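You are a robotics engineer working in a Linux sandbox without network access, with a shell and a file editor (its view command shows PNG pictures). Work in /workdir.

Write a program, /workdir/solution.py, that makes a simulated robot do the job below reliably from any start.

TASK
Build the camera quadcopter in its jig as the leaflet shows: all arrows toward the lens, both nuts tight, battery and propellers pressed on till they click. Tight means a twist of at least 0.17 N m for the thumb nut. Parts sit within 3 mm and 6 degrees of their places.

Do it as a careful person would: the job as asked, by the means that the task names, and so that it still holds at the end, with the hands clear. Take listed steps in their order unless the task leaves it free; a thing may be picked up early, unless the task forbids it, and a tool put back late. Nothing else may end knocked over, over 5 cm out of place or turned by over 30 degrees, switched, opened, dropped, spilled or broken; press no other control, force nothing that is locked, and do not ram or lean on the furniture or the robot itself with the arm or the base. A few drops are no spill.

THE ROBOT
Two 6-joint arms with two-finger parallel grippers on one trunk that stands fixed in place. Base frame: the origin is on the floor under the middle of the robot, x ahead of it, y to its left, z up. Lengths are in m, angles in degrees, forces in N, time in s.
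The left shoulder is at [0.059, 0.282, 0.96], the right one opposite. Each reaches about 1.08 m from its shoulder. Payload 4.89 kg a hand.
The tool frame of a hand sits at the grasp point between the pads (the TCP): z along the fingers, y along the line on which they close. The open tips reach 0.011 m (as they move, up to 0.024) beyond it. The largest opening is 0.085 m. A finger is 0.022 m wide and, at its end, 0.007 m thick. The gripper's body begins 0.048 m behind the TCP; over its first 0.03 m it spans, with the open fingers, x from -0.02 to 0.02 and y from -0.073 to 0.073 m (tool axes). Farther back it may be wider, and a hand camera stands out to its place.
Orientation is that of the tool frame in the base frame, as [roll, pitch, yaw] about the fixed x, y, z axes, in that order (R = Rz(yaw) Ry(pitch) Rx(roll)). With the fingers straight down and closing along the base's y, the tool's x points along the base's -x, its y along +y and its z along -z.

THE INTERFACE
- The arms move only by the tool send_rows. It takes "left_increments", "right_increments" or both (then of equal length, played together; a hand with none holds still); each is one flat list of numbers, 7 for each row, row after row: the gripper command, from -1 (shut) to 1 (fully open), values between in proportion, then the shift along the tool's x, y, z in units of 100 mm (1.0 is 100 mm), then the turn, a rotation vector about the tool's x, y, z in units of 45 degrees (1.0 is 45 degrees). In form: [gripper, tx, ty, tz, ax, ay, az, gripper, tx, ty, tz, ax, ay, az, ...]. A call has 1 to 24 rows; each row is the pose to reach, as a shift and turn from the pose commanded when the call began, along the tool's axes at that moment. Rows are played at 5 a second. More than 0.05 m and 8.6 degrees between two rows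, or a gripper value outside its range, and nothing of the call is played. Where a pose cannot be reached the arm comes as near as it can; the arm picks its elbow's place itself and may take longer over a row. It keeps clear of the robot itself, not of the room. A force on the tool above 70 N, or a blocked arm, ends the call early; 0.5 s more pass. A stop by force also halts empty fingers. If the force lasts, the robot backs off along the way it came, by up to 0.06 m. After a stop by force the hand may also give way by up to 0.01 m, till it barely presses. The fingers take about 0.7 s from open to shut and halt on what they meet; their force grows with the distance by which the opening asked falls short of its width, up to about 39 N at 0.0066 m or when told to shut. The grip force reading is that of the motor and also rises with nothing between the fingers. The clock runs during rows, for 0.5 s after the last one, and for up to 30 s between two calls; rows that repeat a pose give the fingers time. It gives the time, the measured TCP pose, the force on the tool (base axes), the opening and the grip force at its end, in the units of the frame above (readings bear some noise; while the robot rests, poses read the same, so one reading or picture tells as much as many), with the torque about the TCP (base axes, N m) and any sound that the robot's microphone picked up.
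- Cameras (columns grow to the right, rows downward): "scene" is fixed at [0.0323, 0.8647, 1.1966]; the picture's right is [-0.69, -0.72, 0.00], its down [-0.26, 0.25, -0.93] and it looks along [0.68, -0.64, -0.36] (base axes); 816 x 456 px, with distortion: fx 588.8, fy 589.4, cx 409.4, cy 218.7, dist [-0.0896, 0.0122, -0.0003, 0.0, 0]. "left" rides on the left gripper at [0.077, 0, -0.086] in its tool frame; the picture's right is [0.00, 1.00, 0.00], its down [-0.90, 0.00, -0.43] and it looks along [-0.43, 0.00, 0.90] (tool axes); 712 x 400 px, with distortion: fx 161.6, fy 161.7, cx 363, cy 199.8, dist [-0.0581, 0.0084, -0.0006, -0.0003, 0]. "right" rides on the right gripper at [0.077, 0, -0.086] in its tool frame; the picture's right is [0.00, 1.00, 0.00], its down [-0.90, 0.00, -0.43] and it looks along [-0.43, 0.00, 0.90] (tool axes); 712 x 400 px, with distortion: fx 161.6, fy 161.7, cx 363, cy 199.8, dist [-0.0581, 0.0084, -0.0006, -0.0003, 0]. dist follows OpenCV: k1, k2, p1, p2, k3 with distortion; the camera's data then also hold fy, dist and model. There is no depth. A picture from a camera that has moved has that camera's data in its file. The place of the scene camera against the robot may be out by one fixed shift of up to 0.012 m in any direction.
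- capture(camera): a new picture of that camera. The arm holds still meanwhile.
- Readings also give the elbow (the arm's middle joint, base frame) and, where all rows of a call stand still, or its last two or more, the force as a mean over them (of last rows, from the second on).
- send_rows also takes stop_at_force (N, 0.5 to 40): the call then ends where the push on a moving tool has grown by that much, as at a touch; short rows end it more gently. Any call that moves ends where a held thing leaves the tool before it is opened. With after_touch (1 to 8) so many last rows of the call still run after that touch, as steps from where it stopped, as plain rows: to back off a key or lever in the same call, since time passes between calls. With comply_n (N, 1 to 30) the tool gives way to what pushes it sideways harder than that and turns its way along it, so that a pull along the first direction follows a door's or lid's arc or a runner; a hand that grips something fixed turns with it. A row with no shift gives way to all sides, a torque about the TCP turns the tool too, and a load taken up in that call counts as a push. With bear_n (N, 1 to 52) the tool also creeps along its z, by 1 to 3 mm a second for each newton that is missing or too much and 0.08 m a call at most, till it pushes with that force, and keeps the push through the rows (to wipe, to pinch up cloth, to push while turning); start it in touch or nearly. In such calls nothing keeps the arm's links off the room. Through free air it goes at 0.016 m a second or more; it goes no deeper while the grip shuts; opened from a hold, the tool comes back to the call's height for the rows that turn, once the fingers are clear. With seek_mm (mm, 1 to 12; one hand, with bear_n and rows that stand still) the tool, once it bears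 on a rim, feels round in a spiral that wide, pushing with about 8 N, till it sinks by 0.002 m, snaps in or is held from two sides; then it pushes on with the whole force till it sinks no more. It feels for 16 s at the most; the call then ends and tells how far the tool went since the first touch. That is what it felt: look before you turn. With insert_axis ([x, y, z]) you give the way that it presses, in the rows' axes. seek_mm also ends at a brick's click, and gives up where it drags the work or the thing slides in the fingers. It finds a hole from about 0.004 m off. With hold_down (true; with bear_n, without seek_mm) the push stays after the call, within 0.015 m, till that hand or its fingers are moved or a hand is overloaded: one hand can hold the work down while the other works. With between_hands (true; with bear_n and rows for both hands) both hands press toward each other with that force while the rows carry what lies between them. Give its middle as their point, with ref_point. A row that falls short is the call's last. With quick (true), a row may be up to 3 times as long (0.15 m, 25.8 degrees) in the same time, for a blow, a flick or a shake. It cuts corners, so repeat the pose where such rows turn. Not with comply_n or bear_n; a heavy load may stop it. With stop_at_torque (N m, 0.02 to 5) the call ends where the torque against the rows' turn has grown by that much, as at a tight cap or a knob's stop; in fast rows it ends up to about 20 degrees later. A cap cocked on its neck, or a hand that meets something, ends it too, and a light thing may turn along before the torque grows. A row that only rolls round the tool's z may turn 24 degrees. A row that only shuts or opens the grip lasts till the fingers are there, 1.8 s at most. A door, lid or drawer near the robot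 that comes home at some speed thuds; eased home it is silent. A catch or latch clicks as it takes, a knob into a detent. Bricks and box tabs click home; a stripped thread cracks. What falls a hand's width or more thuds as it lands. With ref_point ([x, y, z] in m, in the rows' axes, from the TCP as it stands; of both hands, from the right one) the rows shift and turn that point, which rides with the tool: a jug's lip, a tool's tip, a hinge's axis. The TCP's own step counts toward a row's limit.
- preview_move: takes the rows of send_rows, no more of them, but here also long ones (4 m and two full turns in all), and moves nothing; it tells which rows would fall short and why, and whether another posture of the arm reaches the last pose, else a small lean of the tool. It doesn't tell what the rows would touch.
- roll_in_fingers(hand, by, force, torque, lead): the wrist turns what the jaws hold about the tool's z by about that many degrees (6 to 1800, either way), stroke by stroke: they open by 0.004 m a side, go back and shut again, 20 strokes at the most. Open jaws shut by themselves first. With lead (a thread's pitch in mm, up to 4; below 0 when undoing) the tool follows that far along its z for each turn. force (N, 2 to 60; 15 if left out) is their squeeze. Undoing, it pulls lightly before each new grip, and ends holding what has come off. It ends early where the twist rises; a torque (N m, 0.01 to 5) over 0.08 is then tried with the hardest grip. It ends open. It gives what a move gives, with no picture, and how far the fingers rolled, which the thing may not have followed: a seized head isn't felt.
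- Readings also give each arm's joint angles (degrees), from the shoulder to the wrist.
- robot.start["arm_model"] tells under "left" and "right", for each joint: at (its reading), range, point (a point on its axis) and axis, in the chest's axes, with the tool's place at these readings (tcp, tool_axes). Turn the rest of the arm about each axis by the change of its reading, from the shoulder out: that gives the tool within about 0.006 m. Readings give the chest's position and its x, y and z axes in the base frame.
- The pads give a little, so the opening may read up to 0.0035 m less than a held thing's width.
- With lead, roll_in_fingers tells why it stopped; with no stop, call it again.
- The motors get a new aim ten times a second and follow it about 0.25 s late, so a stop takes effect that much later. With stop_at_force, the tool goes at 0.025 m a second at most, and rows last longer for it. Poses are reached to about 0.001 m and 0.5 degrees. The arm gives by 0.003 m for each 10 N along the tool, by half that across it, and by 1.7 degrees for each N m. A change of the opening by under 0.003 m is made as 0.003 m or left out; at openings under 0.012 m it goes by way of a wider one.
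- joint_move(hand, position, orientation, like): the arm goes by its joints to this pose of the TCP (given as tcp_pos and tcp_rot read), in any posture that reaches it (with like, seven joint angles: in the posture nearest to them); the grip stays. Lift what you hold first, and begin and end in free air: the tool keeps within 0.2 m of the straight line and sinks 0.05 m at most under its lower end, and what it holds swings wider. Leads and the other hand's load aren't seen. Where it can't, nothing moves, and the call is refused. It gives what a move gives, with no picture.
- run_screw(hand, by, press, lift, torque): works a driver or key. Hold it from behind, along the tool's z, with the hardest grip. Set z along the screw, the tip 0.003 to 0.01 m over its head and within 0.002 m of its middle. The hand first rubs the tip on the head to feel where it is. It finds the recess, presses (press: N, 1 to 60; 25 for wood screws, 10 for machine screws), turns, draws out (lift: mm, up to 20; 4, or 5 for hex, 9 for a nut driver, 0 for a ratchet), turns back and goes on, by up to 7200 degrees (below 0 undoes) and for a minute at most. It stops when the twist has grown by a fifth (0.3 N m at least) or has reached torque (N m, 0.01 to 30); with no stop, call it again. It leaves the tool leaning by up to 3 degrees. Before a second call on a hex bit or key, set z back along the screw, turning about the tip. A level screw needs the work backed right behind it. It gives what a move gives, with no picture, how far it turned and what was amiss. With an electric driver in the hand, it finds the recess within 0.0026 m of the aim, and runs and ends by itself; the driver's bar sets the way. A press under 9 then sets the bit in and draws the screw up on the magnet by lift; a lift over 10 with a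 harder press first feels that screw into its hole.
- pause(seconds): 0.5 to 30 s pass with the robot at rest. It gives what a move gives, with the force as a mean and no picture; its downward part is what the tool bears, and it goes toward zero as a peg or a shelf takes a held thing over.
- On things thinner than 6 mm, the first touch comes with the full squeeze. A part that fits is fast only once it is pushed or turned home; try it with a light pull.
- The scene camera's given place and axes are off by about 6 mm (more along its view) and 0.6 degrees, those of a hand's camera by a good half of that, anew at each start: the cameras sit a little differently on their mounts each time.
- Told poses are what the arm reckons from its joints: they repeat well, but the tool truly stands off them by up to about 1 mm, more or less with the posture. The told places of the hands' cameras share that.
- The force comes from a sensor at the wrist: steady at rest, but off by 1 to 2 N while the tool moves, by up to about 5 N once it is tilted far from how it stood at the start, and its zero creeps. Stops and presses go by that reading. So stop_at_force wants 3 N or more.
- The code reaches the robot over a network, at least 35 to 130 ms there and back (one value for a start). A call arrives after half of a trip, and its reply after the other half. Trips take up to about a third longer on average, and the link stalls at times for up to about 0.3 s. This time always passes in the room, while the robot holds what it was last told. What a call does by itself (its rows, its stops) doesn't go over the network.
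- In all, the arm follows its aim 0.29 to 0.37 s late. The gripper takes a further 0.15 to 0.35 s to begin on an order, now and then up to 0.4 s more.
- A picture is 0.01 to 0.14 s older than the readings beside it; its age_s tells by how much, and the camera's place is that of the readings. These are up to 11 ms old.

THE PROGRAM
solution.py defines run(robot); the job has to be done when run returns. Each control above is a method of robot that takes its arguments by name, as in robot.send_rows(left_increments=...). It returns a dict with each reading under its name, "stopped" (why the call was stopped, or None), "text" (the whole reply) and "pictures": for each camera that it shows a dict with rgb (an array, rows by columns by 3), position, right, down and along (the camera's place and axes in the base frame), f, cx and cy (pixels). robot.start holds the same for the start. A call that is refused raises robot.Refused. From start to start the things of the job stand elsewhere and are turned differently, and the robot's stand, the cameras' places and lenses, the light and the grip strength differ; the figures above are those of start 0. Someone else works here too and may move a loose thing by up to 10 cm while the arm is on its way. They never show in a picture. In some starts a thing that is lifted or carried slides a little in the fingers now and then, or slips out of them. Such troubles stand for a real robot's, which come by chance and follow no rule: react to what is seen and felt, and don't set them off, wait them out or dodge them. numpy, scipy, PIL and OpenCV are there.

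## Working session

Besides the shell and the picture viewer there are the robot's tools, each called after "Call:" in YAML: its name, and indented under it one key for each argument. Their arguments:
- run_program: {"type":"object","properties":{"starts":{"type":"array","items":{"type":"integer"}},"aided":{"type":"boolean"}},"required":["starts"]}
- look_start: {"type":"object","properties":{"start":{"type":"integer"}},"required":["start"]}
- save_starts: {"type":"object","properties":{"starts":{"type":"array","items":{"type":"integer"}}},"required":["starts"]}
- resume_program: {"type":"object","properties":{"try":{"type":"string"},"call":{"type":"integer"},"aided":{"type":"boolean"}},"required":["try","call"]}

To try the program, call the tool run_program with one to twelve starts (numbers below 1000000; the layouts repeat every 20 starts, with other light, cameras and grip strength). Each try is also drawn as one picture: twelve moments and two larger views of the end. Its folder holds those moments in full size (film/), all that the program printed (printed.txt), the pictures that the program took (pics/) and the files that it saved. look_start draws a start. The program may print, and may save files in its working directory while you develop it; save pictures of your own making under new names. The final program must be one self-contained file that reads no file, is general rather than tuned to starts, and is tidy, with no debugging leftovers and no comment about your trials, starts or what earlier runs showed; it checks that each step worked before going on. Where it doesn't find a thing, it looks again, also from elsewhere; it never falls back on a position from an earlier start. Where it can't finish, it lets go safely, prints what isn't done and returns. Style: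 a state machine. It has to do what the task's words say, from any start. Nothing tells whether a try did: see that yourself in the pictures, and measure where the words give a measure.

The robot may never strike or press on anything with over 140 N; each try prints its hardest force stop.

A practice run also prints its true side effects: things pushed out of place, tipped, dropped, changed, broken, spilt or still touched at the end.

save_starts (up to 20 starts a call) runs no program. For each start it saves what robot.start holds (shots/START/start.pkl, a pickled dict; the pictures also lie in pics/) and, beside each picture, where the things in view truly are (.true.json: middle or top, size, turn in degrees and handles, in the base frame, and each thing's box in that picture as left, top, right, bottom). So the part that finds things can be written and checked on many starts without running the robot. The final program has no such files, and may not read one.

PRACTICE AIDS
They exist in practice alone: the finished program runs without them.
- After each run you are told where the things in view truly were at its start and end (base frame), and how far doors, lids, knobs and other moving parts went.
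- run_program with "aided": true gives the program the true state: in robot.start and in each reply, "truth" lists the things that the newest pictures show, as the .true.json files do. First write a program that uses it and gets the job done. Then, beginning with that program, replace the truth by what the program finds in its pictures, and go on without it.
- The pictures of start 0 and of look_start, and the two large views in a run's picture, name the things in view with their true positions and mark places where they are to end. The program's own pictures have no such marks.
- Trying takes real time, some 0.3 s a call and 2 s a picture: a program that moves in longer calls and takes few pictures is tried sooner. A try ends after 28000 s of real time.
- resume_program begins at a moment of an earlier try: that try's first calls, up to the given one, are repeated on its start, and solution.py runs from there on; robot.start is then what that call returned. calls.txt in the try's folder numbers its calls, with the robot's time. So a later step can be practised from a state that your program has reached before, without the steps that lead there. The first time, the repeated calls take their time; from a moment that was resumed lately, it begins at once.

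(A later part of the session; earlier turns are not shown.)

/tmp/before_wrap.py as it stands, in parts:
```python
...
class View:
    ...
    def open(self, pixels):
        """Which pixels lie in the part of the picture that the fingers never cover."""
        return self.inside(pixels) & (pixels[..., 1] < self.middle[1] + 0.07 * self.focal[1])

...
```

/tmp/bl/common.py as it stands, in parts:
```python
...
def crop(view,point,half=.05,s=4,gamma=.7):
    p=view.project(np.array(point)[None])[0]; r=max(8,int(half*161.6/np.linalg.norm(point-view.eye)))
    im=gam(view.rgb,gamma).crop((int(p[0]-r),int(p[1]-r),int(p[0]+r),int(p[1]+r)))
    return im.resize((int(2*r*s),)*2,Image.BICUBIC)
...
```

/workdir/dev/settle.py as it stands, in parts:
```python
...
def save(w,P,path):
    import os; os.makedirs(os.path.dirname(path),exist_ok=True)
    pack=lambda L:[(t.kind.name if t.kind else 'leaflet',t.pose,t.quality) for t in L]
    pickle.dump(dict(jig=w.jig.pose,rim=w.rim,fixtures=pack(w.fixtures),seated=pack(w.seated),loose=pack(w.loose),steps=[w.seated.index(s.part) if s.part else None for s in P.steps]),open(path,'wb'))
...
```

Call:
run_program:
  starts: [237,238,239,240,241,242,243,244]

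```text
start 237: the program ran to its end; ended at 1377 s after 670 calls; force stops 0; side effects: none; picture: runs/047_start237/film.png
truly, at the start (base frame, m): motor arm middle [0.471, 0.116, 0.762], turned 1.0 degrees; motor arm middle [0.828, 0.483, 0.762], turned 162.0 degrees; motor arm middle [0.497, 0.416, 0.762], turned 89.0 degrees; motor arm middle [0.477, 0.565, 0.762], turned -25.0 degrees; clamp plate middle [0.753, 0.039, 0.756], turned 14.0 degrees; speed controller middle [0.522, -0.364, 0.744], turned -16.0 degrees; flight controller middle [0.624, -0.228, 0.744], turned 23.0 degrees; flight camera middle [0.614, -0.346, 0.751], turned 93.0 degrees; spacer sleeve middle [0.799, -0.157, 0.753], turned -174.0 degrees; spacer sleeve middle [0.775, -0.083, 0.753], turned -5.0 degrees; top deck middle [0.666, -0.152, 0.758], turned -93.0 degrees; green propeller middle [0.661, 0.422, 0.754], turned 153.0 degrees; orange propeller middle [0.768, 0.36, 0.746], turned -87.0 degrees; green propeller middle [0.552, 0.254, 0.746], turned 46.0 degrees; orange propeller middle [0.68, 0.209, 0.748], turned 37.0 degrees; thumb nut middle [0.664, -0.366, 0.747], turned -57.0 degrees
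truly, at the end (base frame, m): motor arm middle [0.679, 0.052, 0.78], turned -44.0 degrees; motor arm middle [0.581, 0.051, 0.78], turned -135.0 degrees; motor arm middle [0.58, 0.149, 0.78], turned 135.0 degrees; motor arm middle [0.678, 0.15, 0.78], turned 46.0 degrees; clamp plate middle [0.617, 0.1, 0.78], turned -90.0 degrees; speed controller middle [0.63, 0.1, 0.776], turned -90.0 degrees; flight controller middle [0.63, 0.1, 0.785], turned -90.0 degrees; flight camera middle [0.559, 0.1, 0.783], turned -90.0 degrees; spacer sleeve middle [0.586, 0.1, 0.785], turned 169.0 degrees; top deck middle [0.621, 0.101, 0.803], turned -90.0 degrees; green propeller middle [0.552, 0.178, 0.794], turned 135.0 degrees; orange propeller middle [0.707, 0.178, 0.794], turned -136.0 degrees; green propeller middle [0.708, 0.023, 0.794], turned -42.0 degrees; orange propeller middle [0.552, 0.022, 0.794], turned -136.0 degrees; thumb nut middle [0.586, 0.1, 0.808], turned -95.0 degrees; yellow battery middle [0.629, 0.101, 0.811], turned 90.0 degrees
Setback in aim: the thumb nut slipped out of the fingers
The quadcopter is built.

start 238: the program ran to its end; ended at 1391 s after 652 calls; force stops 0; side effects: none; picture: runs/047_start238/film.png
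truly, at the start (base frame, m): motor arm middle [0.787, 0.301, 0.762], turned -83.0 degrees; motor arm middle [1.061, 0.349, 0.762], turned -68.0 degrees; motor arm middle [0.68, 0.239, 0.762], turned 70.0 degrees; motor arm middle [0.734, 0.4, 0.762], turned -3.0 degrees; clamp plate middle [0.908, -0.402, 0.757], turned 92.0 degrees; speed controller middle [0.999, -0.378, 0.744], turned -17.0 degrees; flight controller middle [0.785, -0.357, 0.744], turned -65.0 degrees; flight camera middle [0.713, -0.06, 0.751], turned 67.0 degrees; spacer sleeve middle [0.641, -0.002, 0.753], turned -2.0 degrees; spacer sleeve middle [0.729, -0.31, 0.753], turned 175.0 degrees; top deck middle [0.867, -0.219, 0.758], turned -105.0 degrees; green propeller middle [0.763, 0.459, 0.746], turned -177.0 degrees; orange propeller middle [0.938, 0.539, 0.746], turned -33.0 degrees; green propeller middle [0.977, 0.094, 0.746], turned 120.0 degrees; orange propeller middle [0.979, 0.259, 0.746], turned 108.0 degrees; thumb nut middle [0.659, 0.146, 0.747], turned 94.0 degrees
truly, at the end (base frame, m): motor arm middle [0.879, 0.099, 0.78], turned 45.0 degrees; motor arm middle [0.782, 0.099, 0.78], turned 135.0 degrees; motor arm middle [0.879, 0.001, 0.78], turned -44.0 degrees; motor arm middle [0.78, 0.001, 0.78], turned -136.0 degrees; clamp plate middle [0.819, 0.05, 0.78], turned -90.0 degrees; speed controller middle [0.831, 0.05, 0.776], turned -90.0 degrees; flight controller middle [0.831, 0.05, 0.785], turned -90.0 degrees; flight camera middle [0.76, 0.05, 0.783], turned -90.0 degrees; top deck middle [0.822, 0.05, 0.803], turned -90.0 degrees; green propeller middle [0.909, -0.027, 0.794], turned 138.0 degrees; orange propeller middle [0.751, -0.027, 0.794], turned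 42.0 degrees; green propeller middle [0.753, 0.128, 0.794], turned 137.0 degrees; orange propeller middle [0.908, 0.127, 0.794], turned -137.0 degrees; thumb nut middle [0.874, 0.05, 0.808], turned -15.0 degrees; thumb nut middle [0.786, 0.05, 0.807], turned -28.0 degrees; yellow battery middle [0.83, 0.05, 0.811], turned 90.0 degrees
The quadcopter is built.

start 239: the program ran to its end; ended at 1323 s after 643 calls; force stops 0; side effects: none; picture: runs/047_start239/film.png
truly, at the start (base frame, m): motor arm middle [0.67, 0.212, 0.762], turned -106.0 degrees; motor arm middle [0.741, 0.329, 0.762], turned 1.0 degrees; motor arm middle [0.705, 0.395, 0.762], turned 15.0 degrees; motor arm middle [0.728, 0.502, 0.762], turned -108.0 degrees; clamp plate middle [0.859, -0.331, 0.752], turned 124.0 degrees; speed controller middle [0.676, -0.305, 0.744], turned -37.0 degrees; flight controller middle [0.706, 0.01, 0.744], turned 82.0 degrees; flight camera middle [0.658, 0.065, 0.751], turned -93.0 degrees; spacer sleeve middle [0.804, 0.001, 0.759], turned 139.0 degrees; spacer sleeve middle [0.636, -0.043, 0.753], turned -177.0 degrees; top deck middle [0.907, -0.177, 0.758], turned -66.0 degrees; green propeller middle [0.952, 0.269, 0.746], turned 101.0 degrees; orange propeller middle [0.879, 0.57, 0.746], turned -51.0 degrees; green propeller middle [0.853, 0.434, 0.754], turned 86.0 degrees; orange propeller middle [0.833, 0.209, 0.748], turned 41.0 degrees; thumb nut middle [0.632, -0.146, 0.747], turned 79.0 degrees
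truly, at the end (base frame, m): motor arm middle [0.78, 0.051, 0.78], turned -135.0 degrees; motor arm middle [0.879, 0.052, 0.78], turned -44.0 degrees; motor arm middle [0.878, 0.149, 0.78], turned 45.0 degrees; motor arm middle [0.781, 0.149, 0.78], turned 134.0 degrees; clamp plate middle [0.818, 0.1, 0.78], turned -90.0 degrees; speed controller middle [0.83, 0.101, 0.776], turned -90.0 degrees; flight controller middle [0.83, 0.101, 0.785], turned -90.0 degrees; flight camera middle [0.759, 0.1, 0.783], turned -90.0 degrees; spacer sleeve middle [0.874, 0.101, 0.785], turned 133.0 degrees; spacer sleeve middle [0.786, 0.1, 0.785], turned -142.0 degrees; top deck middle [0.821, 0.101, 0.803], turned -90.0 degrees; green propeller middle [0.753, 0.178, 0.794], turned 136.0 degrees; orange propeller middle [0.752, 0.023, 0.794], turned 42.0 degrees; green propeller middle [0.908, 0.024, 0.794], turned -42.0 degrees; orange propeller middle [0.907, 0.178, 0.794], turned 42.0 degrees; thumb nut middle [0.786, 0.1, 0.807], turned -67.0 degrees
The quadcopter is built.

start 240: the program ran to its end; ended at 1622 s after 790 calls; force stops 0; side effects: none; picture: runs/047_start240/film.png
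truly, at the start (base frame, m): motor arm middle [0.564, 0.206, 0.762], turned -89.0 degrees; motor arm middle [0.672, 0.632, 0.762], turned -78.0 degrees; motor arm middle [0.699, 0.506, 0.762], turned 14.0 degrees; motor arm middle [1.008, 0.491, 0.762], turned -77.0 degrees; clamp plate middle [0.726, -0.008, 0.757], turned -165.0 degrees; speed controller middle [0.817, -0.247, 0.744], turned -168.0 degrees; flight controller middle [0.724, -0.244, 0.744], turned -64.0 degrees; flight camera middle [0.638, 0.113, 0.751], turned 145.0 degrees; spacer sleeve middle [0.7, -0.238, 0.762], turned -23.0 degrees; spacer sleeve middle [0.94, -0.287, 0.753], turned -16.0 degrees; top deck middle [0.843, -0.102, 0.758], turned -78.0 degrees; green propeller middle [0.697, 0.338, 0.746], turned 8.0 degrees; orange propeller middle [0.625, 0.228, 0.746], turned -104.0 degrees; green propeller middle [0.799, 0.241, 0.752], turned -143.0 degrees; orange propeller middle [0.639, 0.378, 0.746], turned 2.0 degrees; thumb nut middle [0.614, 0.017, 0.747], turned -61.0 degrees
truly, at the end (base frame, m): motor arm middle [0.73, 0.102, 0.78], turned -136.0 degrees; motor arm middle [0.828, 0.199, 0.78], turned 45.0 degrees; motor arm middle [0.828, 0.102, 0.78], turned -45.0 degrees; motor arm middle [0.731, 0.199, 0.78], turned 135.0 degrees; clamp plate middle [0.768, 0.151, 0.78], turned -90.0 degrees; speed controller middle [0.78, 0.151, 0.776], turned -90.0 degrees; flight controller middle [0.78, 0.151, 0.785], turned -90.0 degrees; flight camera middle [0.709, 0.151, 0.783], turned -90.0 degrees; top deck middle [0.77, 0.151, 0.803], turned -90.0 degrees; green propeller middle [0.857, 0.073, 0.794], turned -42.0 degrees; orange propeller middle [0.701, 0.073, 0.794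], turned -138.0 degrees; green propeller middle [0.702, 0.228, 0.794], turned 137.0 degrees; orange propeller middle [0.857, 0.228, 0.794], turned 43.0 degrees; thumb nut middle [0.824, 0.15, 0.808], turned -121.0 degrees; thumb nut middle [0.736, 0.15, 0.807], turned -114.0 degrees; yellow battery middle [0.779, 0.151, 0.812], turned -90.0 degrees
Setback in aim: the motor arm slipped out of the fingers
Setback in take: the motor arm slipped out of the fingers
Setback in insert: the clamp plate slipped out of the fingers
The quadcopter is built.

start 241: the program ran to its end; ended at 1293 s after 627 calls; force stops 0; side effects: none; picture: runs/047_start241/film.png
truly, at the start (base frame, m): motor arm middle [0.562, 0.028, 0.762], turned -100.0 degrees; motor arm middle [0.67, 0.208, 0.762], turned -54.0 degrees; motor arm middle [0.637, 0.346, 0.762], turned 47.0 degrees; motor arm middle [0.577, 0.472, 0.762], turned -130.0 degrees; clamp plate middle [0.857, -0.008, 0.756], turned -167.0 degrees; speed controller middle [0.739, -0.457, 0.744], turned -56.0 degrees; flight controller middle [0.69, -0.354, 0.744], turned 11.0 degrees; flight camera middle [0.618, -0.393, 0.751], turned 33.0 degrees; spacer sleeve middle [0.872, -0.329, 0.753], turned 40.0 degrees; spacer sleeve middle [0.969, -0.195, 0.753], turned -80.0 degrees; top deck middle [0.776, -0.212, 0.758], turned -90.0 degrees; green propeller middle [0.734, 0.332, 0.746], turned -103.0 degrees; orange propeller middle [0.859, 0.169, 0.746], turned -166.0 degrees; green propeller middle [0.91, 0.377, 0.746], turned -177.0 degrees; orange propeller middle [0.874, 0.443, 0.746], turned 142.0 degrees; thumb nut middle [0.553, -0.123, 0.747], turned 106.0 degrees
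truly, at the end (base frame, m): motor arm middle [0.68, 0.001, 0.78], turned -136.0 degrees; motor arm middle [0.779, 0.099, 0.78], turned 45.0 degrees; motor arm middle [0.779, 0.001, 0.78], turned -44.0 degrees; motor arm middle [0.681, 0.099, 0.78], turned 135.0 degrees; clamp plate middle [0.719, 0.05, 0.78], turned -90.0 degrees; flight controller middle [0.731, 0.05, 0.785], turned -90.0 degrees; flight camera middle [0.66, 0.051, 0.783], turned -90.0 degrees; top deck middle [0.722, 0.05, 0.803], turned -90.0 degrees; green propeller middle [0.653, 0.128, 0.794], turned 136.0 degrees; orange propeller middle [0.651, -0.027, 0.794], turned -138.0 degrees; green propeller middle [0.808, -0.027, 0.794], turned 138.0 degrees; orange propeller middle [0.808, 0.127, 0.794], turned -137.0 degrees; thumb nut middle [0.686, 0.05, 0.807], turned -45.0 degrees; yellow battery middle [0.73, 0.05, 0.811], turned -91.0 degrees
The quadcopter is built.

start 242: the program ran to its end; ended at 1279 s after 624 calls; force stops 0; side effects: none; picture: runs/047_start242/film.png
truly, at the start (base frame, m): motor arm middle [0.569, 0.168, 0.762], turned 26.0 degrees; motor arm middle [0.608, 0.393, 0.762], turned -177.0 degrees; motor arm middle [0.5, 0.241, 0.762], turned -1.0 degrees; motor arm middle [0.471, 0.366, 0.762], turned -68.0 degrees; clamp plate middle [0.647, -0.445, 0.752], turned 135.0 degrees; speed controller middle [0.796, -0.32, 0.744], turned 67.0 degrees; flight controller middle [0.864, -0.381, 0.744], turned 71.0 degrees; flight camera middle [0.51, -0.082, 0.751], turned 7.0 degrees; spacer sleeve middle [0.781, -0.406, 0.753], turned -137.0 degrees; spacer sleeve middle [0.495, -0.226, 0.753], turned 71.0 degrees; top deck middle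 [0.668, -0.324, 0.758], turned -87.0 degrees; green propeller middle [0.62, 0.054, 0.752], turned 40.0 degrees; orange propeller middle [0.761, 0.254, 0.754], turned 37.0 degrees; green propeller middle [0.769, -0.005, 0.746], turned -111.0 degrees; orange propeller middle [0.692, -0.168, 0.746], turned 6.0 degrees; thumb nut middle [0.44, 0.016, 0.747], turned -97.0 degrees
truly, at the end (base frame, m): motor arm middle [0.679, -0.001, 0.78], turned 45.0 degrees; motor arm middle [0.582, -0.099, 0.78], turned -135.0 degrees; motor arm middle [0.679, -0.098, 0.78], turned -44.0 degrees; motor arm middle [0.581, -0.001, 0.78], turned 134.0 degrees; clamp plate middle [0.618, -0.05, 0.78], turned -89.0 degrees; speed controller middle [0.63, -0.049, 0.776], turned -89.0 degrees; flight controller middle [0.63, -0.049, 0.785], turned -89.0 degrees; flight camera middle [0.56, -0.051, 0.783], turned -89.0 degrees; top deck middle [0.621, -0.05, 0.803], turned -89.0 degrees; green propeller middle [0.553, 0.028, 0.794], turned -44.0 degrees; orange propeller middle [0.708, 0.028, 0.794], turned 42.0 degrees; green propeller middle [0.709, -0.127, 0.794], turned 138.0 degrees; orange propeller middle [0.553, -0.127, 0.794], turned -138.0 degrees; thumb nut middle [0.586, -0.05, 0.807], turned 81.0 degrees; yellow battery middle [0.63, -0.049, 0.812], turned -89.0 degrees; hardware board middle [0.51, -0.315, 0.748], turned -90.0 degrees
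The quadcopter is built.

start 243: the program ran to its end; ended at 1293 s after 628 calls; force stops 0; side effects: none; picture: runs/047_start243/film.png
truly, at the start (base frame, m): motor arm middle [0.477, 0.213, 0.762], turned -159.0 degrees; motor arm middle [0.552, 0.305, 0.762], turned 18.0 degrees; motor arm middle [0.523, 0.376, 0.762], turned -6.0 degrees; motor arm middle [0.506, 0.526, 0.762], turned 64.0 degrees; clamp plate middle [0.462, 0.09, 0.757], turned 7.0 degrees; speed controller middle [0.726, -0.267, 0.744], turned 163.0 degrees; flight controller middle [0.466, 0.008, 0.744], turned -143.0 degrees; flight camera middle [0.588, -0.202, 0.751], turned 148.0 degrees; spacer sleeve middle [0.804, 0.068, 0.753], turned 165.0 degrees; spacer sleeve middle [0.416, -0.079, 0.753], turned -32.0 degrees; top deck middle [0.688, -0.133, 0.758], turned -85.0 degrees; green propeller middle [0.743, 0.485, 0.746], turned 119.0 degrees; orange propeller middle [0.59, 0.481, 0.746], turned -73.0 degrees; green propeller middle [0.685, 0.227, 0.746], turned 13.0 degrees; orange propeller middle [0.785, 0.249, 0.746], turned -87.0 degrees; thumb nut middle [0.64, -0.303, 0.747], turned 149.0 degrees
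truly, at the end (base frame, m): motor arm middle [0.58, 0.051, 0.78], turned -136.0 degrees; motor arm middle [0.679, 0.051, 0.78], turned -45.0 degrees; motor arm middle [0.679, 0.148, 0.78], turned 45.0 degrees; motor arm middle [0.581, 0.149, 0.78], turned 135.0 degrees; clamp plate middle [0.618, 0.1, 0.78], turned -90.0 degrees; speed controller middle [0.631, 0.1, 0.776], turned -90.0 degrees; flight controller middle [0.631, 0.1, 0.785], turned -90.0 degrees; flight camera middle [0.56, 0.101, 0.783], turned -90.0 degrees; top deck middle [0.621, 0.1, 0.803], turned -90.0 degrees; green propeller middle [0.553, 0.178, 0.794], turned 137.0 degrees; orange propeller middle [0.708, 0.177, 0.794], turned 42.0 degrees; green propeller middle [0.708, 0.022, 0.794], turned -43.0 degrees; orange propeller middle [0.551, 0.023, 0.794], turned 42.0 degrees; thumb nut middle [0.674, 0.1, 0.808], turned 103.0 degrees; thumb nut middle [0.586, 0.1, 0.807], turned -110.0 degrees; yellow battery middle [0.63, 0.1, 0.811], turned 90.0 degrees
The quadcopter is built.

start 244: the program ran to its end; ended at 1671 s after 788 calls; force stops 0; side effects: none; picture: runs/047_start244/film.png
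truly, at the start (base frame, m): motor arm middle [0.63, 0.109, 0.762], turned 89.0 degrees; motor arm middle [0.698, 0.296, 0.762], turned -117.0 degrees; motor arm middle [0.623, 0.403, 0.762], turned 1.0 degrees; motor arm middle [0.643, 0.513, 0.762], turned 133.0 degrees; clamp plate middle [0.757, -0.026, 0.763], turned -49.0 degrees; speed controller middle [0.939, -0.288, 0.744], turned -100.0 degrees; flight controller middle [0.864, -0.239, 0.744], turned 95.0 degrees; flight camera middle [0.916, 0.076, 0.751], turned -4.0 degrees; spacer sleeve middle [0.71, -0.251, 0.753], turned -7.0 degrees; spacer sleeve middle [0.607, -0.281, 0.753], turned -85.0 degrees; top deck middle [0.822, -0.145, 0.758], turned -86.0 degrees; green propeller middle [0.851, 0.508, 0.746], turned 18.0 degrees; orange propeller middle [0.652, 0.198, 0.747], turned 10.0 degrees; green propeller middle [0.912, 0.385, 0.746], turned 73.0 degrees; orange propeller middle [0.865, 0.222, 0.746], turned 12.0 degrees; thumb nut middle [0.671, -0.268, 0.747], turned -113.0 degrees
truly, at the end (base frame, m): motor arm middle [0.828, 0.051, 0.78], turned -45.0 degrees; motor arm middle [0.73, 0.149, 0.78], turned 135.0 degrees; motor arm middle [0.731, 0.051, 0.78], turned -135.0 degrees; motor arm middle [0.827, 0.15, 0.78], turned 47.0 degrees; clamp plate middle [0.768, 0.1, 0.78], turned -89.0 degrees; speed controller middle [0.78, 0.1, 0.776], turned -89.0 degrees; flight controller middle [0.78, 0.101, 0.785], turned -90.0 degrees; flight camera middle [0.709, 0.1, 0.783], turned -89.0 degrees; top deck middle [0.771, 0.101, 0.803], turned -90.0 degrees; green propeller middle [0.702, 0.178, 0.794], turned -43.0 degrees; orange propeller middle [0.855, 0.179, 0.794], turned 45.0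 degrees; green propeller middle [0.857, 0.022, 0.794], turned -44.0 degrees; orange propeller middle [0.703, 0.022, 0.794], turned 43.0 degrees; thumb nut middle [0.824, 0.1, 0.807], turned 74.0 degrees; thumb nut middle [0.736, 0.1, 0.808], turned 29.0 degrees; yellow battery middle [0.78, 0.101, 0.811], turned 90.0 degrees
Setback in aim: the motor arm slipped out of the fingers
The quadcopter is built.
```

```bash
cd /workdir; ls runs/047_start239/pics | tail -4; cat > /tmp/endsheet.py <<'E'
import sys,glob,json,numpy as np
from PIL import Image,ImageDraw
o=Image.new('RGB',(1800,900))
for k,d in enumerate(sorted(glob.glob(f'/workdir/runs/{sys.argv[1]}_*/'))):
    best=None
    for f in sorted(glob.glob(d+'pics/*.png'))[-2:]:
        im=Image.open(f).convert('RGB'); a=np.asarray(im).astype(int); m=(a[...,0]>1.7*a[...,2])&(a[...,1]>0.72*a[...,0])&(a[...,1]>1.7*a[...,2])&(a[...,0]>90)&(a[...,0]>a[...,1])
        if m.sum() and (not best or m.sum()>best[0]): best=(m.sum(),im,np.median(np.argwhere(m),0))
    _,im,(y,x)=best; r=170
    t=im.crop((int(x-r),int(y-r),int(x+r),int(y+r))).resize((450,450),Image.BICUBIC); ImageDraw.Draw(t).text((3,3),d[-9:],fill='yellow'); o.paste(t,(450*(k%4),450*(k//4)))
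o.save('/tmp/a.png')
E
python /tmp/endsheet.py 047
```

```text
695_left.json
695_left.png
697_left.json
697_left.png
```

View /tmp/a.png

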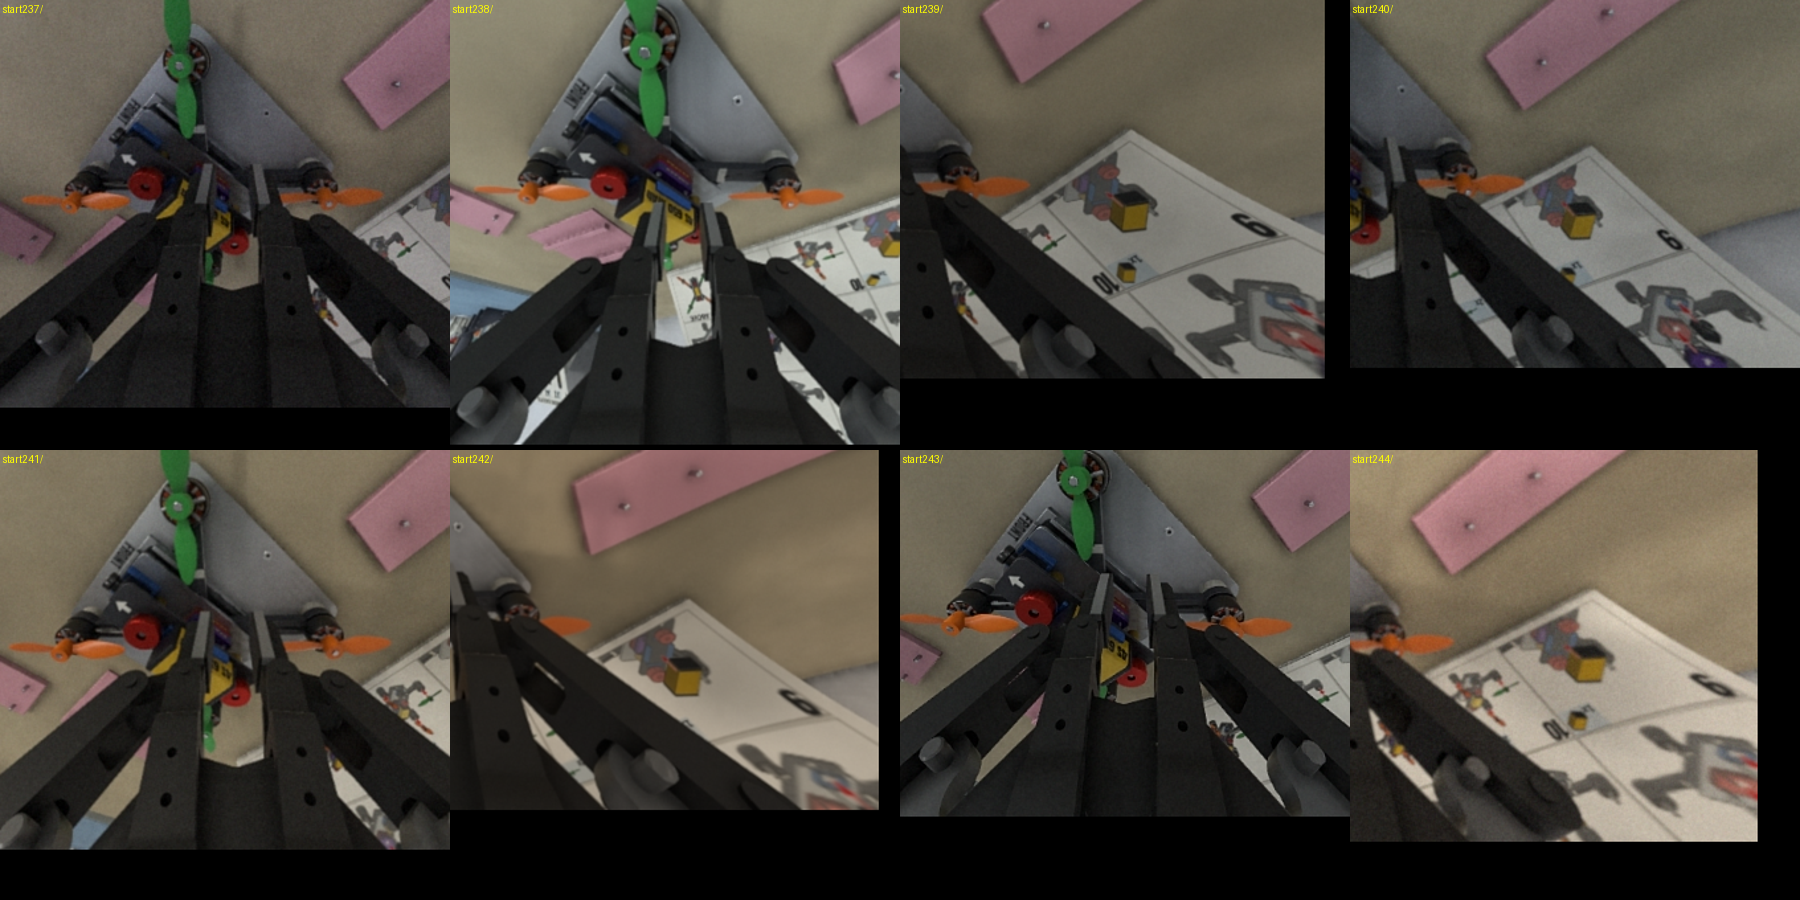

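Call:
run_program:
  starts: [245,246,247,248,249,250,251,252]

```text
start 245: the program ran to its end; ended at 1323 s after 610 calls; force stops 0; side effects: none; picture: runs/048_start245/film.png
truly, at the start (base frame, m): motor arm middle [0.66, 0.301, 0.762], turned 5.0 degrees; motor arm middle [0.62, 0.401, 0.762], turned -169.0 degrees; motor arm middle [0.708, 0.224, 0.762], turned -3.0 degrees; motor arm middle [0.639, 0.569, 0.762], turned -41.0 degrees; clamp plate middle [0.861, -0.064, 0.765], turned -43.0 degrees; speed controller middle [0.642, 0.014, 0.744], turned 31.0 degrees; flight controller middle [0.788, -0.251, 0.744], turned -140.0 degrees; flight camera middle [0.708, -0.065, 0.751], turned -51.0 degrees; spacer sleeve middle [0.769, -0.31, 0.753], turned -49.0 degrees; spacer sleeve middle [0.704, -0.021, 0.753], turned 162.0 degrees; top deck middle [0.827, -0.171, 0.758], turned -92.0 degrees; green propeller middle [0.943, 0.443, 0.746], turned 8.0 degrees; orange propeller middle [0.769, 0.542, 0.746], turned 35.0 degrees; green propeller middle [0.793, 0.324, 0.754], turned -161.0 degrees; orange propeller middle [0.713, 0.41, 0.746], turned 88.0 degrees; thumb nut middle [0.668, -0.4, 0.747], turned 49.0 degrees
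truly, at the end (base frame, m): motor arm middle [0.828, 0.051, 0.78], turned -44.0 degrees; motor arm middle [0.731, 0.051, 0.78], turned -135.0 degrees; motor arm middle [0.731, 0.149, 0.78], turned 135.0 degrees; motor arm middle [0.828, 0.149, 0.78], turned 45.0 degrees; clamp plate middle [0.767, 0.1, 0.78], turned -90.0 degrees; speed controller middle [0.78, 0.1, 0.776], turned -90.0 degrees; flight controller middle [0.78, 0.1, 0.785], turned -90.0 degrees; flight camera middle [0.709, 0.1, 0.783], turned -90.0 degrees; top deck middle [0.77, 0.101, 0.803], turned -90.0 degrees; green propeller middle [0.857, 0.023, 0.794], turned -43.0 degrees; orange propeller middle [0.857, 0.177, 0.794], turned 44.0 degrees; green propeller middle [0.702, 0.178, 0.794], turned 136.0 degrees; orange propeller middle [0.702, 0.022, 0.794], turned 43.0 degrees; thumb nut middle [0.736, 0.1, 0.808], turned -29.0 degrees; thumb nut middle [0.824, 0.1, 0.807], turned 112.0 degrees; yellow battery middle [0.779, 0.1, 0.811], turned 90.0 degrees
The quadcopter is built.

start 246: the program ran to its end; ended at 1491 s after 783 calls; force stops 0; side effects: none; picture: runs/048_start246/film.png
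truly, at the start (base frame, m): motor arm middle [0.857, 0.037, 0.762], turned 82.0 degrees; motor arm middle [0.67, 0.248, 0.762], turned -13.0 degrees; motor arm middle [0.648, 0.114, 0.762], turned -169.0 degrees; motor arm middle [0.799, 0.451, 0.762], turned 163.0 degrees; clamp plate middle [0.759, -0.344, 0.752], turned -90.0 degrees; speed controller middle [0.653, -0.471, 0.744], turned 136.0 degrees; flight controller middle [0.54, -0.147, 0.744], turned -64.0 degrees; flight camera middle [0.607, -0.032, 0.751], turned 41.0 degrees; spacer sleeve middle [0.504, -0.36, 0.753], turned -78.0 degrees; spacer sleeve middle [0.763, -0.177, 0.757], turned -117.0 degrees; top deck middle [0.76, -0.259, 0.758], turned -84.0 degrees; green propeller middle [0.684, 0.407, 0.746], turned -97.0 degrees; orange propeller middle [0.57, 0.44, 0.746], turned -13.0 degrees; green propeller middle [0.905, 0.287, 0.746], turned -144.0 degrees; orange propeller middle [0.716, 0.186, 0.748], turned 167.0 degrees; thumb nut middle [0.67, -0.495, 0.751], turned 13.0 degrees
truly, at the end (base frame, m): motor arm middle [0.779, 0.049, 0.78], turned 45.0 degrees; motor arm middle [0.779, -0.048, 0.78], turned -44.0 degrees; motor arm middle [0.681, 0.049, 0.78], turned 135.0 degrees; motor arm middle [0.68, -0.049, 0.78], turned -135.0 degrees; clamp plate middle [0.718, 0.001, 0.78], turned -90.0 degrees; speed controller middle [0.73, 0.001, 0.776], turned -90.0 degrees; flight controller middle [0.73, 0.001, 0.785], turned -90.0 degrees; flight camera middle [0.659, 0.001, 0.783], turned -90.0 degrees; top deck middle [0.721, 0.001, 0.803], turned -90.0 degrees; green propeller middle [0.652, 0.078, 0.794], turned 136.0 degrees; orange propeller middle [0.652, -0.077, 0.794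], turned 43.0 degrees; green propeller middle [0.808, -0.076, 0.794], turned 137.0 degrees; orange propeller middle [0.807, 0.078, 0.794], turned -137.0 degrees; thumb nut middle [0.686, 0.0, 0.807], turned -133.0 degrees; thumb nut middle [0.774, 0.0, 0.808], turned -179.0 degrees; yellow battery middle [0.729, 0.001, 0.811], turned -90.0 degrees
Setback in aim: the clamp plate slipped out of the fingers
Setback in set_down: the thumb nut slipped out of the fingers
The quadcopter is built.

start 247: the program ran to its end; ended at 1422 s after 695 calls; force stops 0; side effects: none; picture: runs/048_start247/film.png
truly, at the start (base frame, m): motor arm middle [0.708, 0.069, 0.762], turned -81.0 degrees; motor arm middle [0.739, 0.236, 0.762], turned 4.0 degrees; motor arm middle [0.744, 0.345, 0.762], turned -12.0 degrees; motor arm middle [0.7, 0.457, 0.762], turned -170.0 degrees; clamp plate middle [0.853, -0.405, 0.758], turned -125.0 degrees; speed controller middle [0.794, -0.396, 0.744], turned 90.0 degrees; flight controller middle [0.984, -0.36, 0.744], turned -72.0 degrees; flight camera middle [0.695, -0.141, 0.751], turned 8.0 degrees; spacer sleeve middle [0.644, -0.263, 0.761], turned 86.0 degrees; spacer sleeve middle [0.804, -0.068, 0.759], turned -117.0 degrees; top deck middle [0.851, -0.25, 0.758], turned -103.0 degrees; green propeller middle [1.002, 0.378, 0.746], turned 48.0 degrees; orange propeller middle [0.774, 0.162, 0.746], turned 4.0 degrees; green propeller middle [0.843, 0.165, 0.747], turned -92.0 degrees; orange propeller middle [0.956, 0.12, 0.746], turned 69.0 degrees; thumb nut middle [0.665, -0.029, 0.747], turned -15.0 degrees
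truly, at the end (base frame, m): motor arm middle [0.879, -0.048, 0.78], turned -44.0 degrees; motor arm middle [0.878, 0.05, 0.78], turned 46.0 degrees; motor arm middle [0.78, 0.049, 0.78], turned 135.0 degrees; motor arm middle [0.781, -0.049, 0.78], turned -134.0 degrees; clamp plate middle [0.818, 0.0, 0.78], turned -90.0 degrees; flight controller middle [0.83, 0.001, 0.785], turned -90.0 degrees; flight camera middle [0.759, 0.001, 0.783], turned -90.0 degrees; top deck middle [0.821, 0.001, 0.803], turned -90.0 degrees; green propeller middle [0.908, -0.076, 0.794], turned -42.0 degrees; orange propeller middle [0.753, -0.078, 0.794], turned 45.0 degrees; green propeller middle [0.752, 0.077, 0.794], turned -43.0 degrees; orange propeller middle [0.906, 0.079, 0.794], turned 43.0 degrees; thumb nut middle [0.874, 0.0, 0.807], turned 177.0 degrees; thumb nut middle [0.786, 0.0, 0.808], turned 116.0 degrees; yellow battery middle [0.83, 0.001, 0.811], turned 90.0 degrees
The quadcopter is built.

start 248: the program ran to its end; ended at 1425 s after 702 calls; force stops 0; side effects: none; picture: runs/048_start248/film.png
truly, at the start (base frame, m): motor arm middle [0.648, 0.296, 0.762], turned -76.0 degrees; motor arm middle [0.545, 0.284, 0.762], turned 4.0 degrees; motor arm middle [0.583, 0.426, 0.762], turned 88.0 degrees; motor arm middle [0.507, 0.128, 0.762], turned 112.0 degrees; clamp plate middle [0.479, -0.088, 0.752], turned -176.0 degrees; speed controller middle [0.811, 0.09, 0.744], turned 64.0 degrees; flight controller middle [0.814, -0.282, 0.744], turned 107.0 degrees; flight camera middle [0.865, -0.066, 0.751], turned 166.0 degrees; spacer sleeve middle [0.474, 0.043, 0.753], turned 117.0 degrees; spacer sleeve middle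 [0.648, -0.22, 0.753], turned 57.0 degrees; top deck middle [0.714, -0.149, 0.758], turned -92.0 degrees; green propeller middle [0.82, 0.464, 0.754], turned -20.0 degrees; orange propeller middle [0.822, 0.23, 0.746], turned 172.0 degrees; green propeller middle [0.817, 0.303, 0.753], turned 173.0 degrees; orange propeller middle [0.81, 0.562, 0.746], turned 45.0 degrees; thumb nut middle [0.647, -0.286, 0.747], turned -100.0 degrees
truly, at the end (base frame, m): motor arm middle [0.729, 0.148, 0.78], turned 44.0 degrees; motor arm middle [0.63, 0.052, 0.78], turned -137.0 degrees; motor arm middle [0.728, 0.05, 0.78], turned -45.0 degrees; motor arm middle [0.632, 0.149, 0.78], turned 135.0 degrees; clamp plate middle [0.668, 0.1, 0.78], turned -91.0 degrees; speed controller middle [0.68, 0.101, 0.776], turned -91.0 degrees; flight controller middle [0.68, 0.1, 0.785], turned -91.0 degrees; flight camera middle [0.609, 0.101, 0.783], turned -91.0 degrees; top deck middle [0.671, 0.1, 0.803], turned -90.0 degrees; green propeller middle [0.603, 0.178, 0.794], turned 137.0 degrees; orange propeller middle [0.601, 0.024, 0.794], turned -139.0 degrees; green propeller middle [0.757, 0.022, 0.794], turned 137.0 degrees; orange propeller middle [0.759, 0.177, 0.794], turned 42.0 degrees; thumb nut middle [0.636, 0.1, 0.808], turned 108.0 degrees; yellow battery middle [0.68, 0.1, 0.811], turned 89.0 degrees
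The quadcopter is built.

start 249: the program ran to its end; ended at 1127 s after 641 calls; force stops 1, the hardest at 76 N; side effects: cq base was pushed out of place; picture: runs/048_start249/film.png
truly, at the start (base frame, m): motor arm middle [0.466, 0.006, 0.762], turned 95.0 degrees; motor arm middle [0.567, 0.218, 0.762], turned -175.0 degrees; motor arm middle [0.685, 0.39, 0.762], turned 21.0 degrees; motor arm middle [0.553, 0.319, 0.762], turned -4.0 degrees; clamp plate middle [0.711, -0.429, 0.752], turned -30.0 degrees; speed controller middle [0.855, -0.323, 0.744], turned -84.0 degrees; flight controller middle [0.498, -0.206, 0.744], turned -85.0 degrees; flight camera middle [0.612, 0.14, 0.751], turned -155.0 degrees; spacer sleeve middle [0.69, -0.212, 0.757], turned 31.0 degrees; spacer sleeve middle [0.768, -0.133, 0.753], turned -94.0 degrees; top deck middle [0.676, -0.312, 0.758], turned -90.0 degrees; green propeller middle [0.816, 0.271, 0.746], turned 69.0 degrees; orange propeller middle [0.592, 0.026, 0.752], turned 31.0 degrees; green propeller middle [0.743, 0.03, 0.748], turned -121.0 degrees; orange propeller middle [0.467, 0.27, 0.746], turned 179.0 degrees; thumb nut middle [0.552, -0.292, 0.751], turned -27.0 degrees
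truly, at the end (base frame, m): motor arm middle [0.524, -0.109, 0.772], turned 105.0 degrees; motor arm middle [0.472, -0.19, 0.771], turned -169.0 degrees; motor arm middle [0.609, -0.163, 0.772], turned 11.0 degrees; motor arm middle [0.555, -0.245, 0.77], turned -78.0 degrees; clamp plate middle [0.53, -0.17, 0.772], turned -124.0 degrees; speed controller middle [0.54, -0.177, 0.768], turned -123.0 degrees; flight controller middle [0.54, -0.177, 0.777], turned -123.0 degrees; flight camera middle [0.481, -0.138, 0.776], turned -124.0 degrees; spacer sleeve middle [0.503, -0.152, 0.777], turned 0.0 degrees; spacer sleeve middle [0.577, -0.201, 0.776], turned -114.0 degrees; top deck middle [0.533, -0.171, 0.795], turned -124.0 degrees; green propeller middle [0.816, 0.271, 0.746], turned 69.0 degrees; orange propeller middle [0.5, 0.13, 0.746], turned 28.0 degrees; green propeller middle [0.54, 0.21, 0.746], turned -178.0 degrees; orange propeller middle [0.467, 0.27, 0.746], turned 179.0 degrees; thumb nut middle [0.48, -0.029, 0.747], turned -6.0 degrees
Setback in verify: the flight camera has not gone home on its seat
Setback in aim: the seat of the thumb nut is not to be seen in its place
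Setback in set_down: the right hand did not get where it was sent (held back)
Setback in set_down: the right hand did not get where it was sent (stopped in row 5 (right hand): the force on the tool passed its limit at 76 N (the readings are from after the stop); the commanded pose is now the measured one)
Setback in aim: the seat of the thumb nut is not to be seen in its place
Setback in set_down: the right hand did not get where it was sent (held back)
Setback in aim: the seat of the thumb nut is not to be seen in its place
Setback in aim: the seat of the thumb nut is not to be seen in its place
Setback in aim: the seat of the thumb nut is not to be seen in its place
Setback in aim: the seat of the thumb nut is not to be seen in its place
Setback in aim: the seat of the thumb nut is not to be seen in its place
Not fitted: thumb nut, battery, orange propeller, green propeller, orange propeller, green propeller

start 250: the program ran to its end; ended at 1307 s after 638 calls; force stops 0; side effects: none; picture: runs/048_start250/film.png
truly, at the start (base frame, m): motor arm middle [0.521, 0.035, 0.762], turned 12.0 degrees; motor arm middle [0.547, 0.287, 0.762], turned 28.0 degrees; motor arm middle [0.529, 0.412, 0.762], turned 7.0 degrees; motor arm middle [0.65, 0.486, 0.762], turned 75.0 degrees; clamp plate middle [0.737, -0.273, 0.752], turned 18.0 degrees; speed controller middle [0.567, -0.366, 0.744], turned -32.0 degrees; flight controller middle [0.889, -0.179, 0.744], turned -69.0 degrees; flight camera middle [0.547, 0.195, 0.751], turned -169.0 degrees; spacer sleeve middle [0.561, -0.35, 0.762], turned 22.0 degrees; spacer sleeve middle [0.626, -0.053, 0.753], turned -84.0 degrees; top deck middle [0.726, -0.162, 0.758], turned -90.0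 degrees; green propeller middle [0.764, 0.534, 0.746], turned 107.0 degrees; orange propeller middle [0.689, 0.209, 0.748], turned -164.0 degrees; green propeller middle [0.797, 0.349, 0.749], turned 10.0 degrees; orange propeller middle [0.727, -0.024, 0.749], turned 107.0 degrees; thumb nut middle [0.502, -0.047, 0.747], turned 142.0 degrees
truly, at the end (base frame, m): motor arm middle [0.729, 0.149, 0.78], turned 45.0 degrees; motor arm middle [0.728, 0.051, 0.78], turned -45.0 degrees; motor arm middle [0.63, 0.052, 0.78], turned -136.0 degrees; motor arm middle [0.631, 0.149, 0.78], turned 134.0 degrees; clamp plate middle [0.668, 0.1, 0.78], turned -91.0 degrees; speed controller middle [0.68, 0.101, 0.776], turned -91.0 degrees; flight controller middle [0.68, 0.1, 0.785], turned -91.0 degrees; flight camera middle [0.609, 0.101, 0.783], turned -91.0 degrees; top deck middle [0.67, 0.101, 0.803], turned -90.0 degrees; green propeller middle [0.757, 0.022, 0.794], turned -43.0 degrees; orange propeller middle [0.601, 0.024, 0.794], turned -138.0 degrees; green propeller middle [0.603, 0.178, 0.794], turned -44.0 degrees; orange propeller middle [0.757, 0.177, 0.794], turned -137.0 degrees; thumb nut middle [0.724, 0.1, 0.807], turned -25.0 degrees; thumb nut middle [0.636, 0.1, 0.808], turned -120.0 degrees; yellow battery middle [0.679, 0.1, 0.811], turned 90.0 degrees
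Setback in aim: the green propeller slipped out of the fingers
The quadcopter is built.

start 251: the program ran to its end; ended at 1357 s after 643 calls; force stops 0; side effects: none; picture: runs/048_start251/film.png
truly, at the start (base frame, m): motor arm middle [0.675, 0.07, 0.762], turned -106.0 degrees; motor arm middle [0.686, 0.175, 0.762], turned -1.0 degrees; motor arm middle [0.664, 0.389, 0.762], turned -154.0 degrees; motor arm middle [0.952, 0.424, 0.762], turned -115.0 degrees; clamp plate middle [0.836, -0.498, 0.752], turned -98.0 degrees; speed controller middle [0.614, -0.418, 0.744], turned -82.0 degrees; flight controller middle [0.803, -0.372, 0.744], turned -2.0 degrees; flight camera middle [0.93, -0.372, 0.751], turned 62.0 degrees; spacer sleeve middle [0.718, -0.502, 0.753], turned -55.0 degrees; spacer sleeve middle [0.765, -0.158, 0.75], turned -47.0 degrees; top deck middle [0.819, -0.299, 0.758], turned -90.0 degrees; green propeller middle [0.81, 0.243, 0.754], turned -49.0 degrees; orange propeller middle [0.663, 0.289, 0.746], turned -32.0 degrees; green propeller middle [0.921, -0.052, 0.746], turned 91.0 degrees; orange propeller middle [0.8, 0.06, 0.748], turned 129.0 degrees; thumb nut middle [0.616, -0.349, 0.755], turned 118.0 degrees
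truly, at the end (base frame, m): motor arm middle [0.731, 0.0, 0.78], turned 135.0 degrees; motor arm middle [0.829, -0.099, 0.78], turned -45.0 degrees; motor arm middle [0.731, -0.099, 0.78], turned -136.0 degrees; motor arm middle [0.829, -0.001, 0.78], turned 45.0 degrees; clamp plate middle [0.769, -0.05, 0.78], turned -90.0 degrees; speed controller middle [0.781, -0.05, 0.776], turned -90.0 degrees; flight controller middle [0.781, -0.05, 0.785], turned -90.0 degrees; flight camera middle [0.71, -0.049, 0.783], turned -90.0 degrees; top deck middle [0.771, -0.049, 0.803], turned -90.0 degrees; green propeller middle [0.703, 0.028, 0.794], turned -43.0 degrees; orange propeller middle [0.858, 0.027, 0.794], turned 43.0 degrees; green propeller middle [0.858, -0.127, 0.794], turned -43.0 degrees; orange propeller middle [0.702, -0.127, 0.794], turned 42.0 degrees; thumb nut middle [0.736, -0.05, 0.807], turned -28.0 degrees; thumb nut middle [0.824, -0.05, 0.808], turned 39.0 degrees; yellow battery middle [0.78, -0.05, 0.811], turned -90.0 degrees
The quadcopter is built.

start 252: the program ran to its end; ended at 1458 s after 735 calls; force stops 0; side effects: none; picture: runs/048_start252/film.png
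truly, at the start (base frame, m): motor arm middle [0.627, 0.157, 0.762], turned -30.0 degrees; motor arm middle [0.582, 0.255, 0.762], turned -23.0 degrees; motor arm middle [0.935, 0.33, 0.762], turned 68.0 degrees; motor arm middle [0.616, 0.341, 0.762], turned 163.0 degrees; clamp plate middle [0.713, -0.161, 0.762], turned -93.0 degrees; speed controller middle [0.634, -0.469, 0.744], turned 174.0 degrees; flight controller middle [0.554, -0.473, 0.744], turned -58.0 degrees; flight camera middle [0.745, -0.362, 0.751], turned 36.0 degrees; spacer sleeve middle [0.558, -0.14, 0.753], turned -24.0 degrees; spacer sleeve middle [0.817, -0.42, 0.753], turned 49.0 degrees; top deck middle [0.777, -0.255, 0.758], turned -95.0 degrees; green propeller middle [0.738, 0.399, 0.747], turned 65.0 degrees; orange propeller middle [0.767, 0.131, 0.746], turned 12.0 degrees; green propeller middle [0.566, 0.464, 0.746], turned -107.0 degrees; orange propeller middle [0.788, 0.245, 0.754], turned -140.0 degrees; thumb nut middle [0.866, -0.325, 0.747], turned 180.0 degrees
truly, at the end (base frame, m): motor arm middle [0.682, 0.049, 0.78], turned 135.0 degrees; motor arm middle [0.779, -0.049, 0.78], turned -44.0 degrees; motor arm middle [0.779, 0.049, 0.78], turned 46.0 degrees; motor arm middle [0.68, -0.048, 0.78], turned -137.0 degrees; clamp plate middle [0.718, 0.0, 0.78], turned -91.0 degrees; speed controller middle [0.73, 0.001, 0.776], turned -91.0 degrees; flight controller middle [0.73, 0.0, 0.785], turned -91.0 degrees; flight camera middle [0.659, 0.002, 0.783], turned -91.0 degrees; top deck middle [0.722, 0.0, 0.803], turned -91.0 degrees; green propeller middle [0.653, 0.078, 0.794], turned 138.0 degrees; orange propeller middle [0.651, -0.076, 0.794],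 turned 41.0 degrees; green propeller middle [0.808, -0.077, 0.794], turned 138.0 degrees; orange propeller middle [0.807, 0.079, 0.794], turned -136.0 degrees; thumb nut middle [0.774, 0.0, 0.808], turned 104.0 degrees; thumb nut middle [0.686, 0.0, 0.807], turned 145.0 degrees; yellow battery middle [0.73, 0.0, 0.812], turned 89.0 degrees
Setback in take: the motor arm slipped out of the fingers
Setback in aim: the green propeller slipped out of the fingers
The quadcopter is built.
```

```bash
cd /workdir; ls runs | tail -20; cmp solution.py dev/final_2215.py && echo same; ls runs/048_start249 runs/048_start249/film; ls runs/048_start249/pics | wc -l; cat runs/048_start249/printed.txt
```

```text
046_start233
046_start234
046_start235
046_start236
047_start237
047_start238
047_start239
047_start240
047_start241
047_start242
047_start243
047_start244
048_start245
048_start246
048_start247
048_start248
048_start249
048_start250
048_start251
048_start252
same
runs/048_start249:
calls.txt
film
film.png
pics
printed.txt
solution.py

runs/048_start249/film:
00_0s.png
01_38s.png
02_74s.png
03_123s.png
04_172s.png
05_244s.png
06_351s.png
07_486s.png
08_692s.png
09_866s.png
10_1011s.png
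11_1127s.png
400
Setback in verify: the flight camera has not gone home on its seat
Setback in aim: the seat of the thumb nut is not to be seen in its place
Setback in set_down: the right hand did not get where it was sent (held back)
Setback in set_down: the right hand did not get where it was sent (stopped in row 5 (right hand): the force on the tool passed its limit at 76 N (the readings are from after the stop); the commanded pose is now the measured one)
Setback in aim: the seat of the thumb nut is not to be seen in its place
Setback in set_down: the right hand did not get where it was sent (held back)
Setback in aim: the seat of the thumb nut is not to be seen in its place
Setback in aim: the seat of the thumb nut is not to be seen in its place
Setback in aim: the seat of the thumb nut is not to be seen in its place
Setback in aim: the seat of the thumb nut is not to be seen in its place
Setback in aim: the seat of the thumb nut is not to be seen in its place
Not fitted: thumb nut, battery, orange propeller, green propeller, orange propeller, green propeller
```

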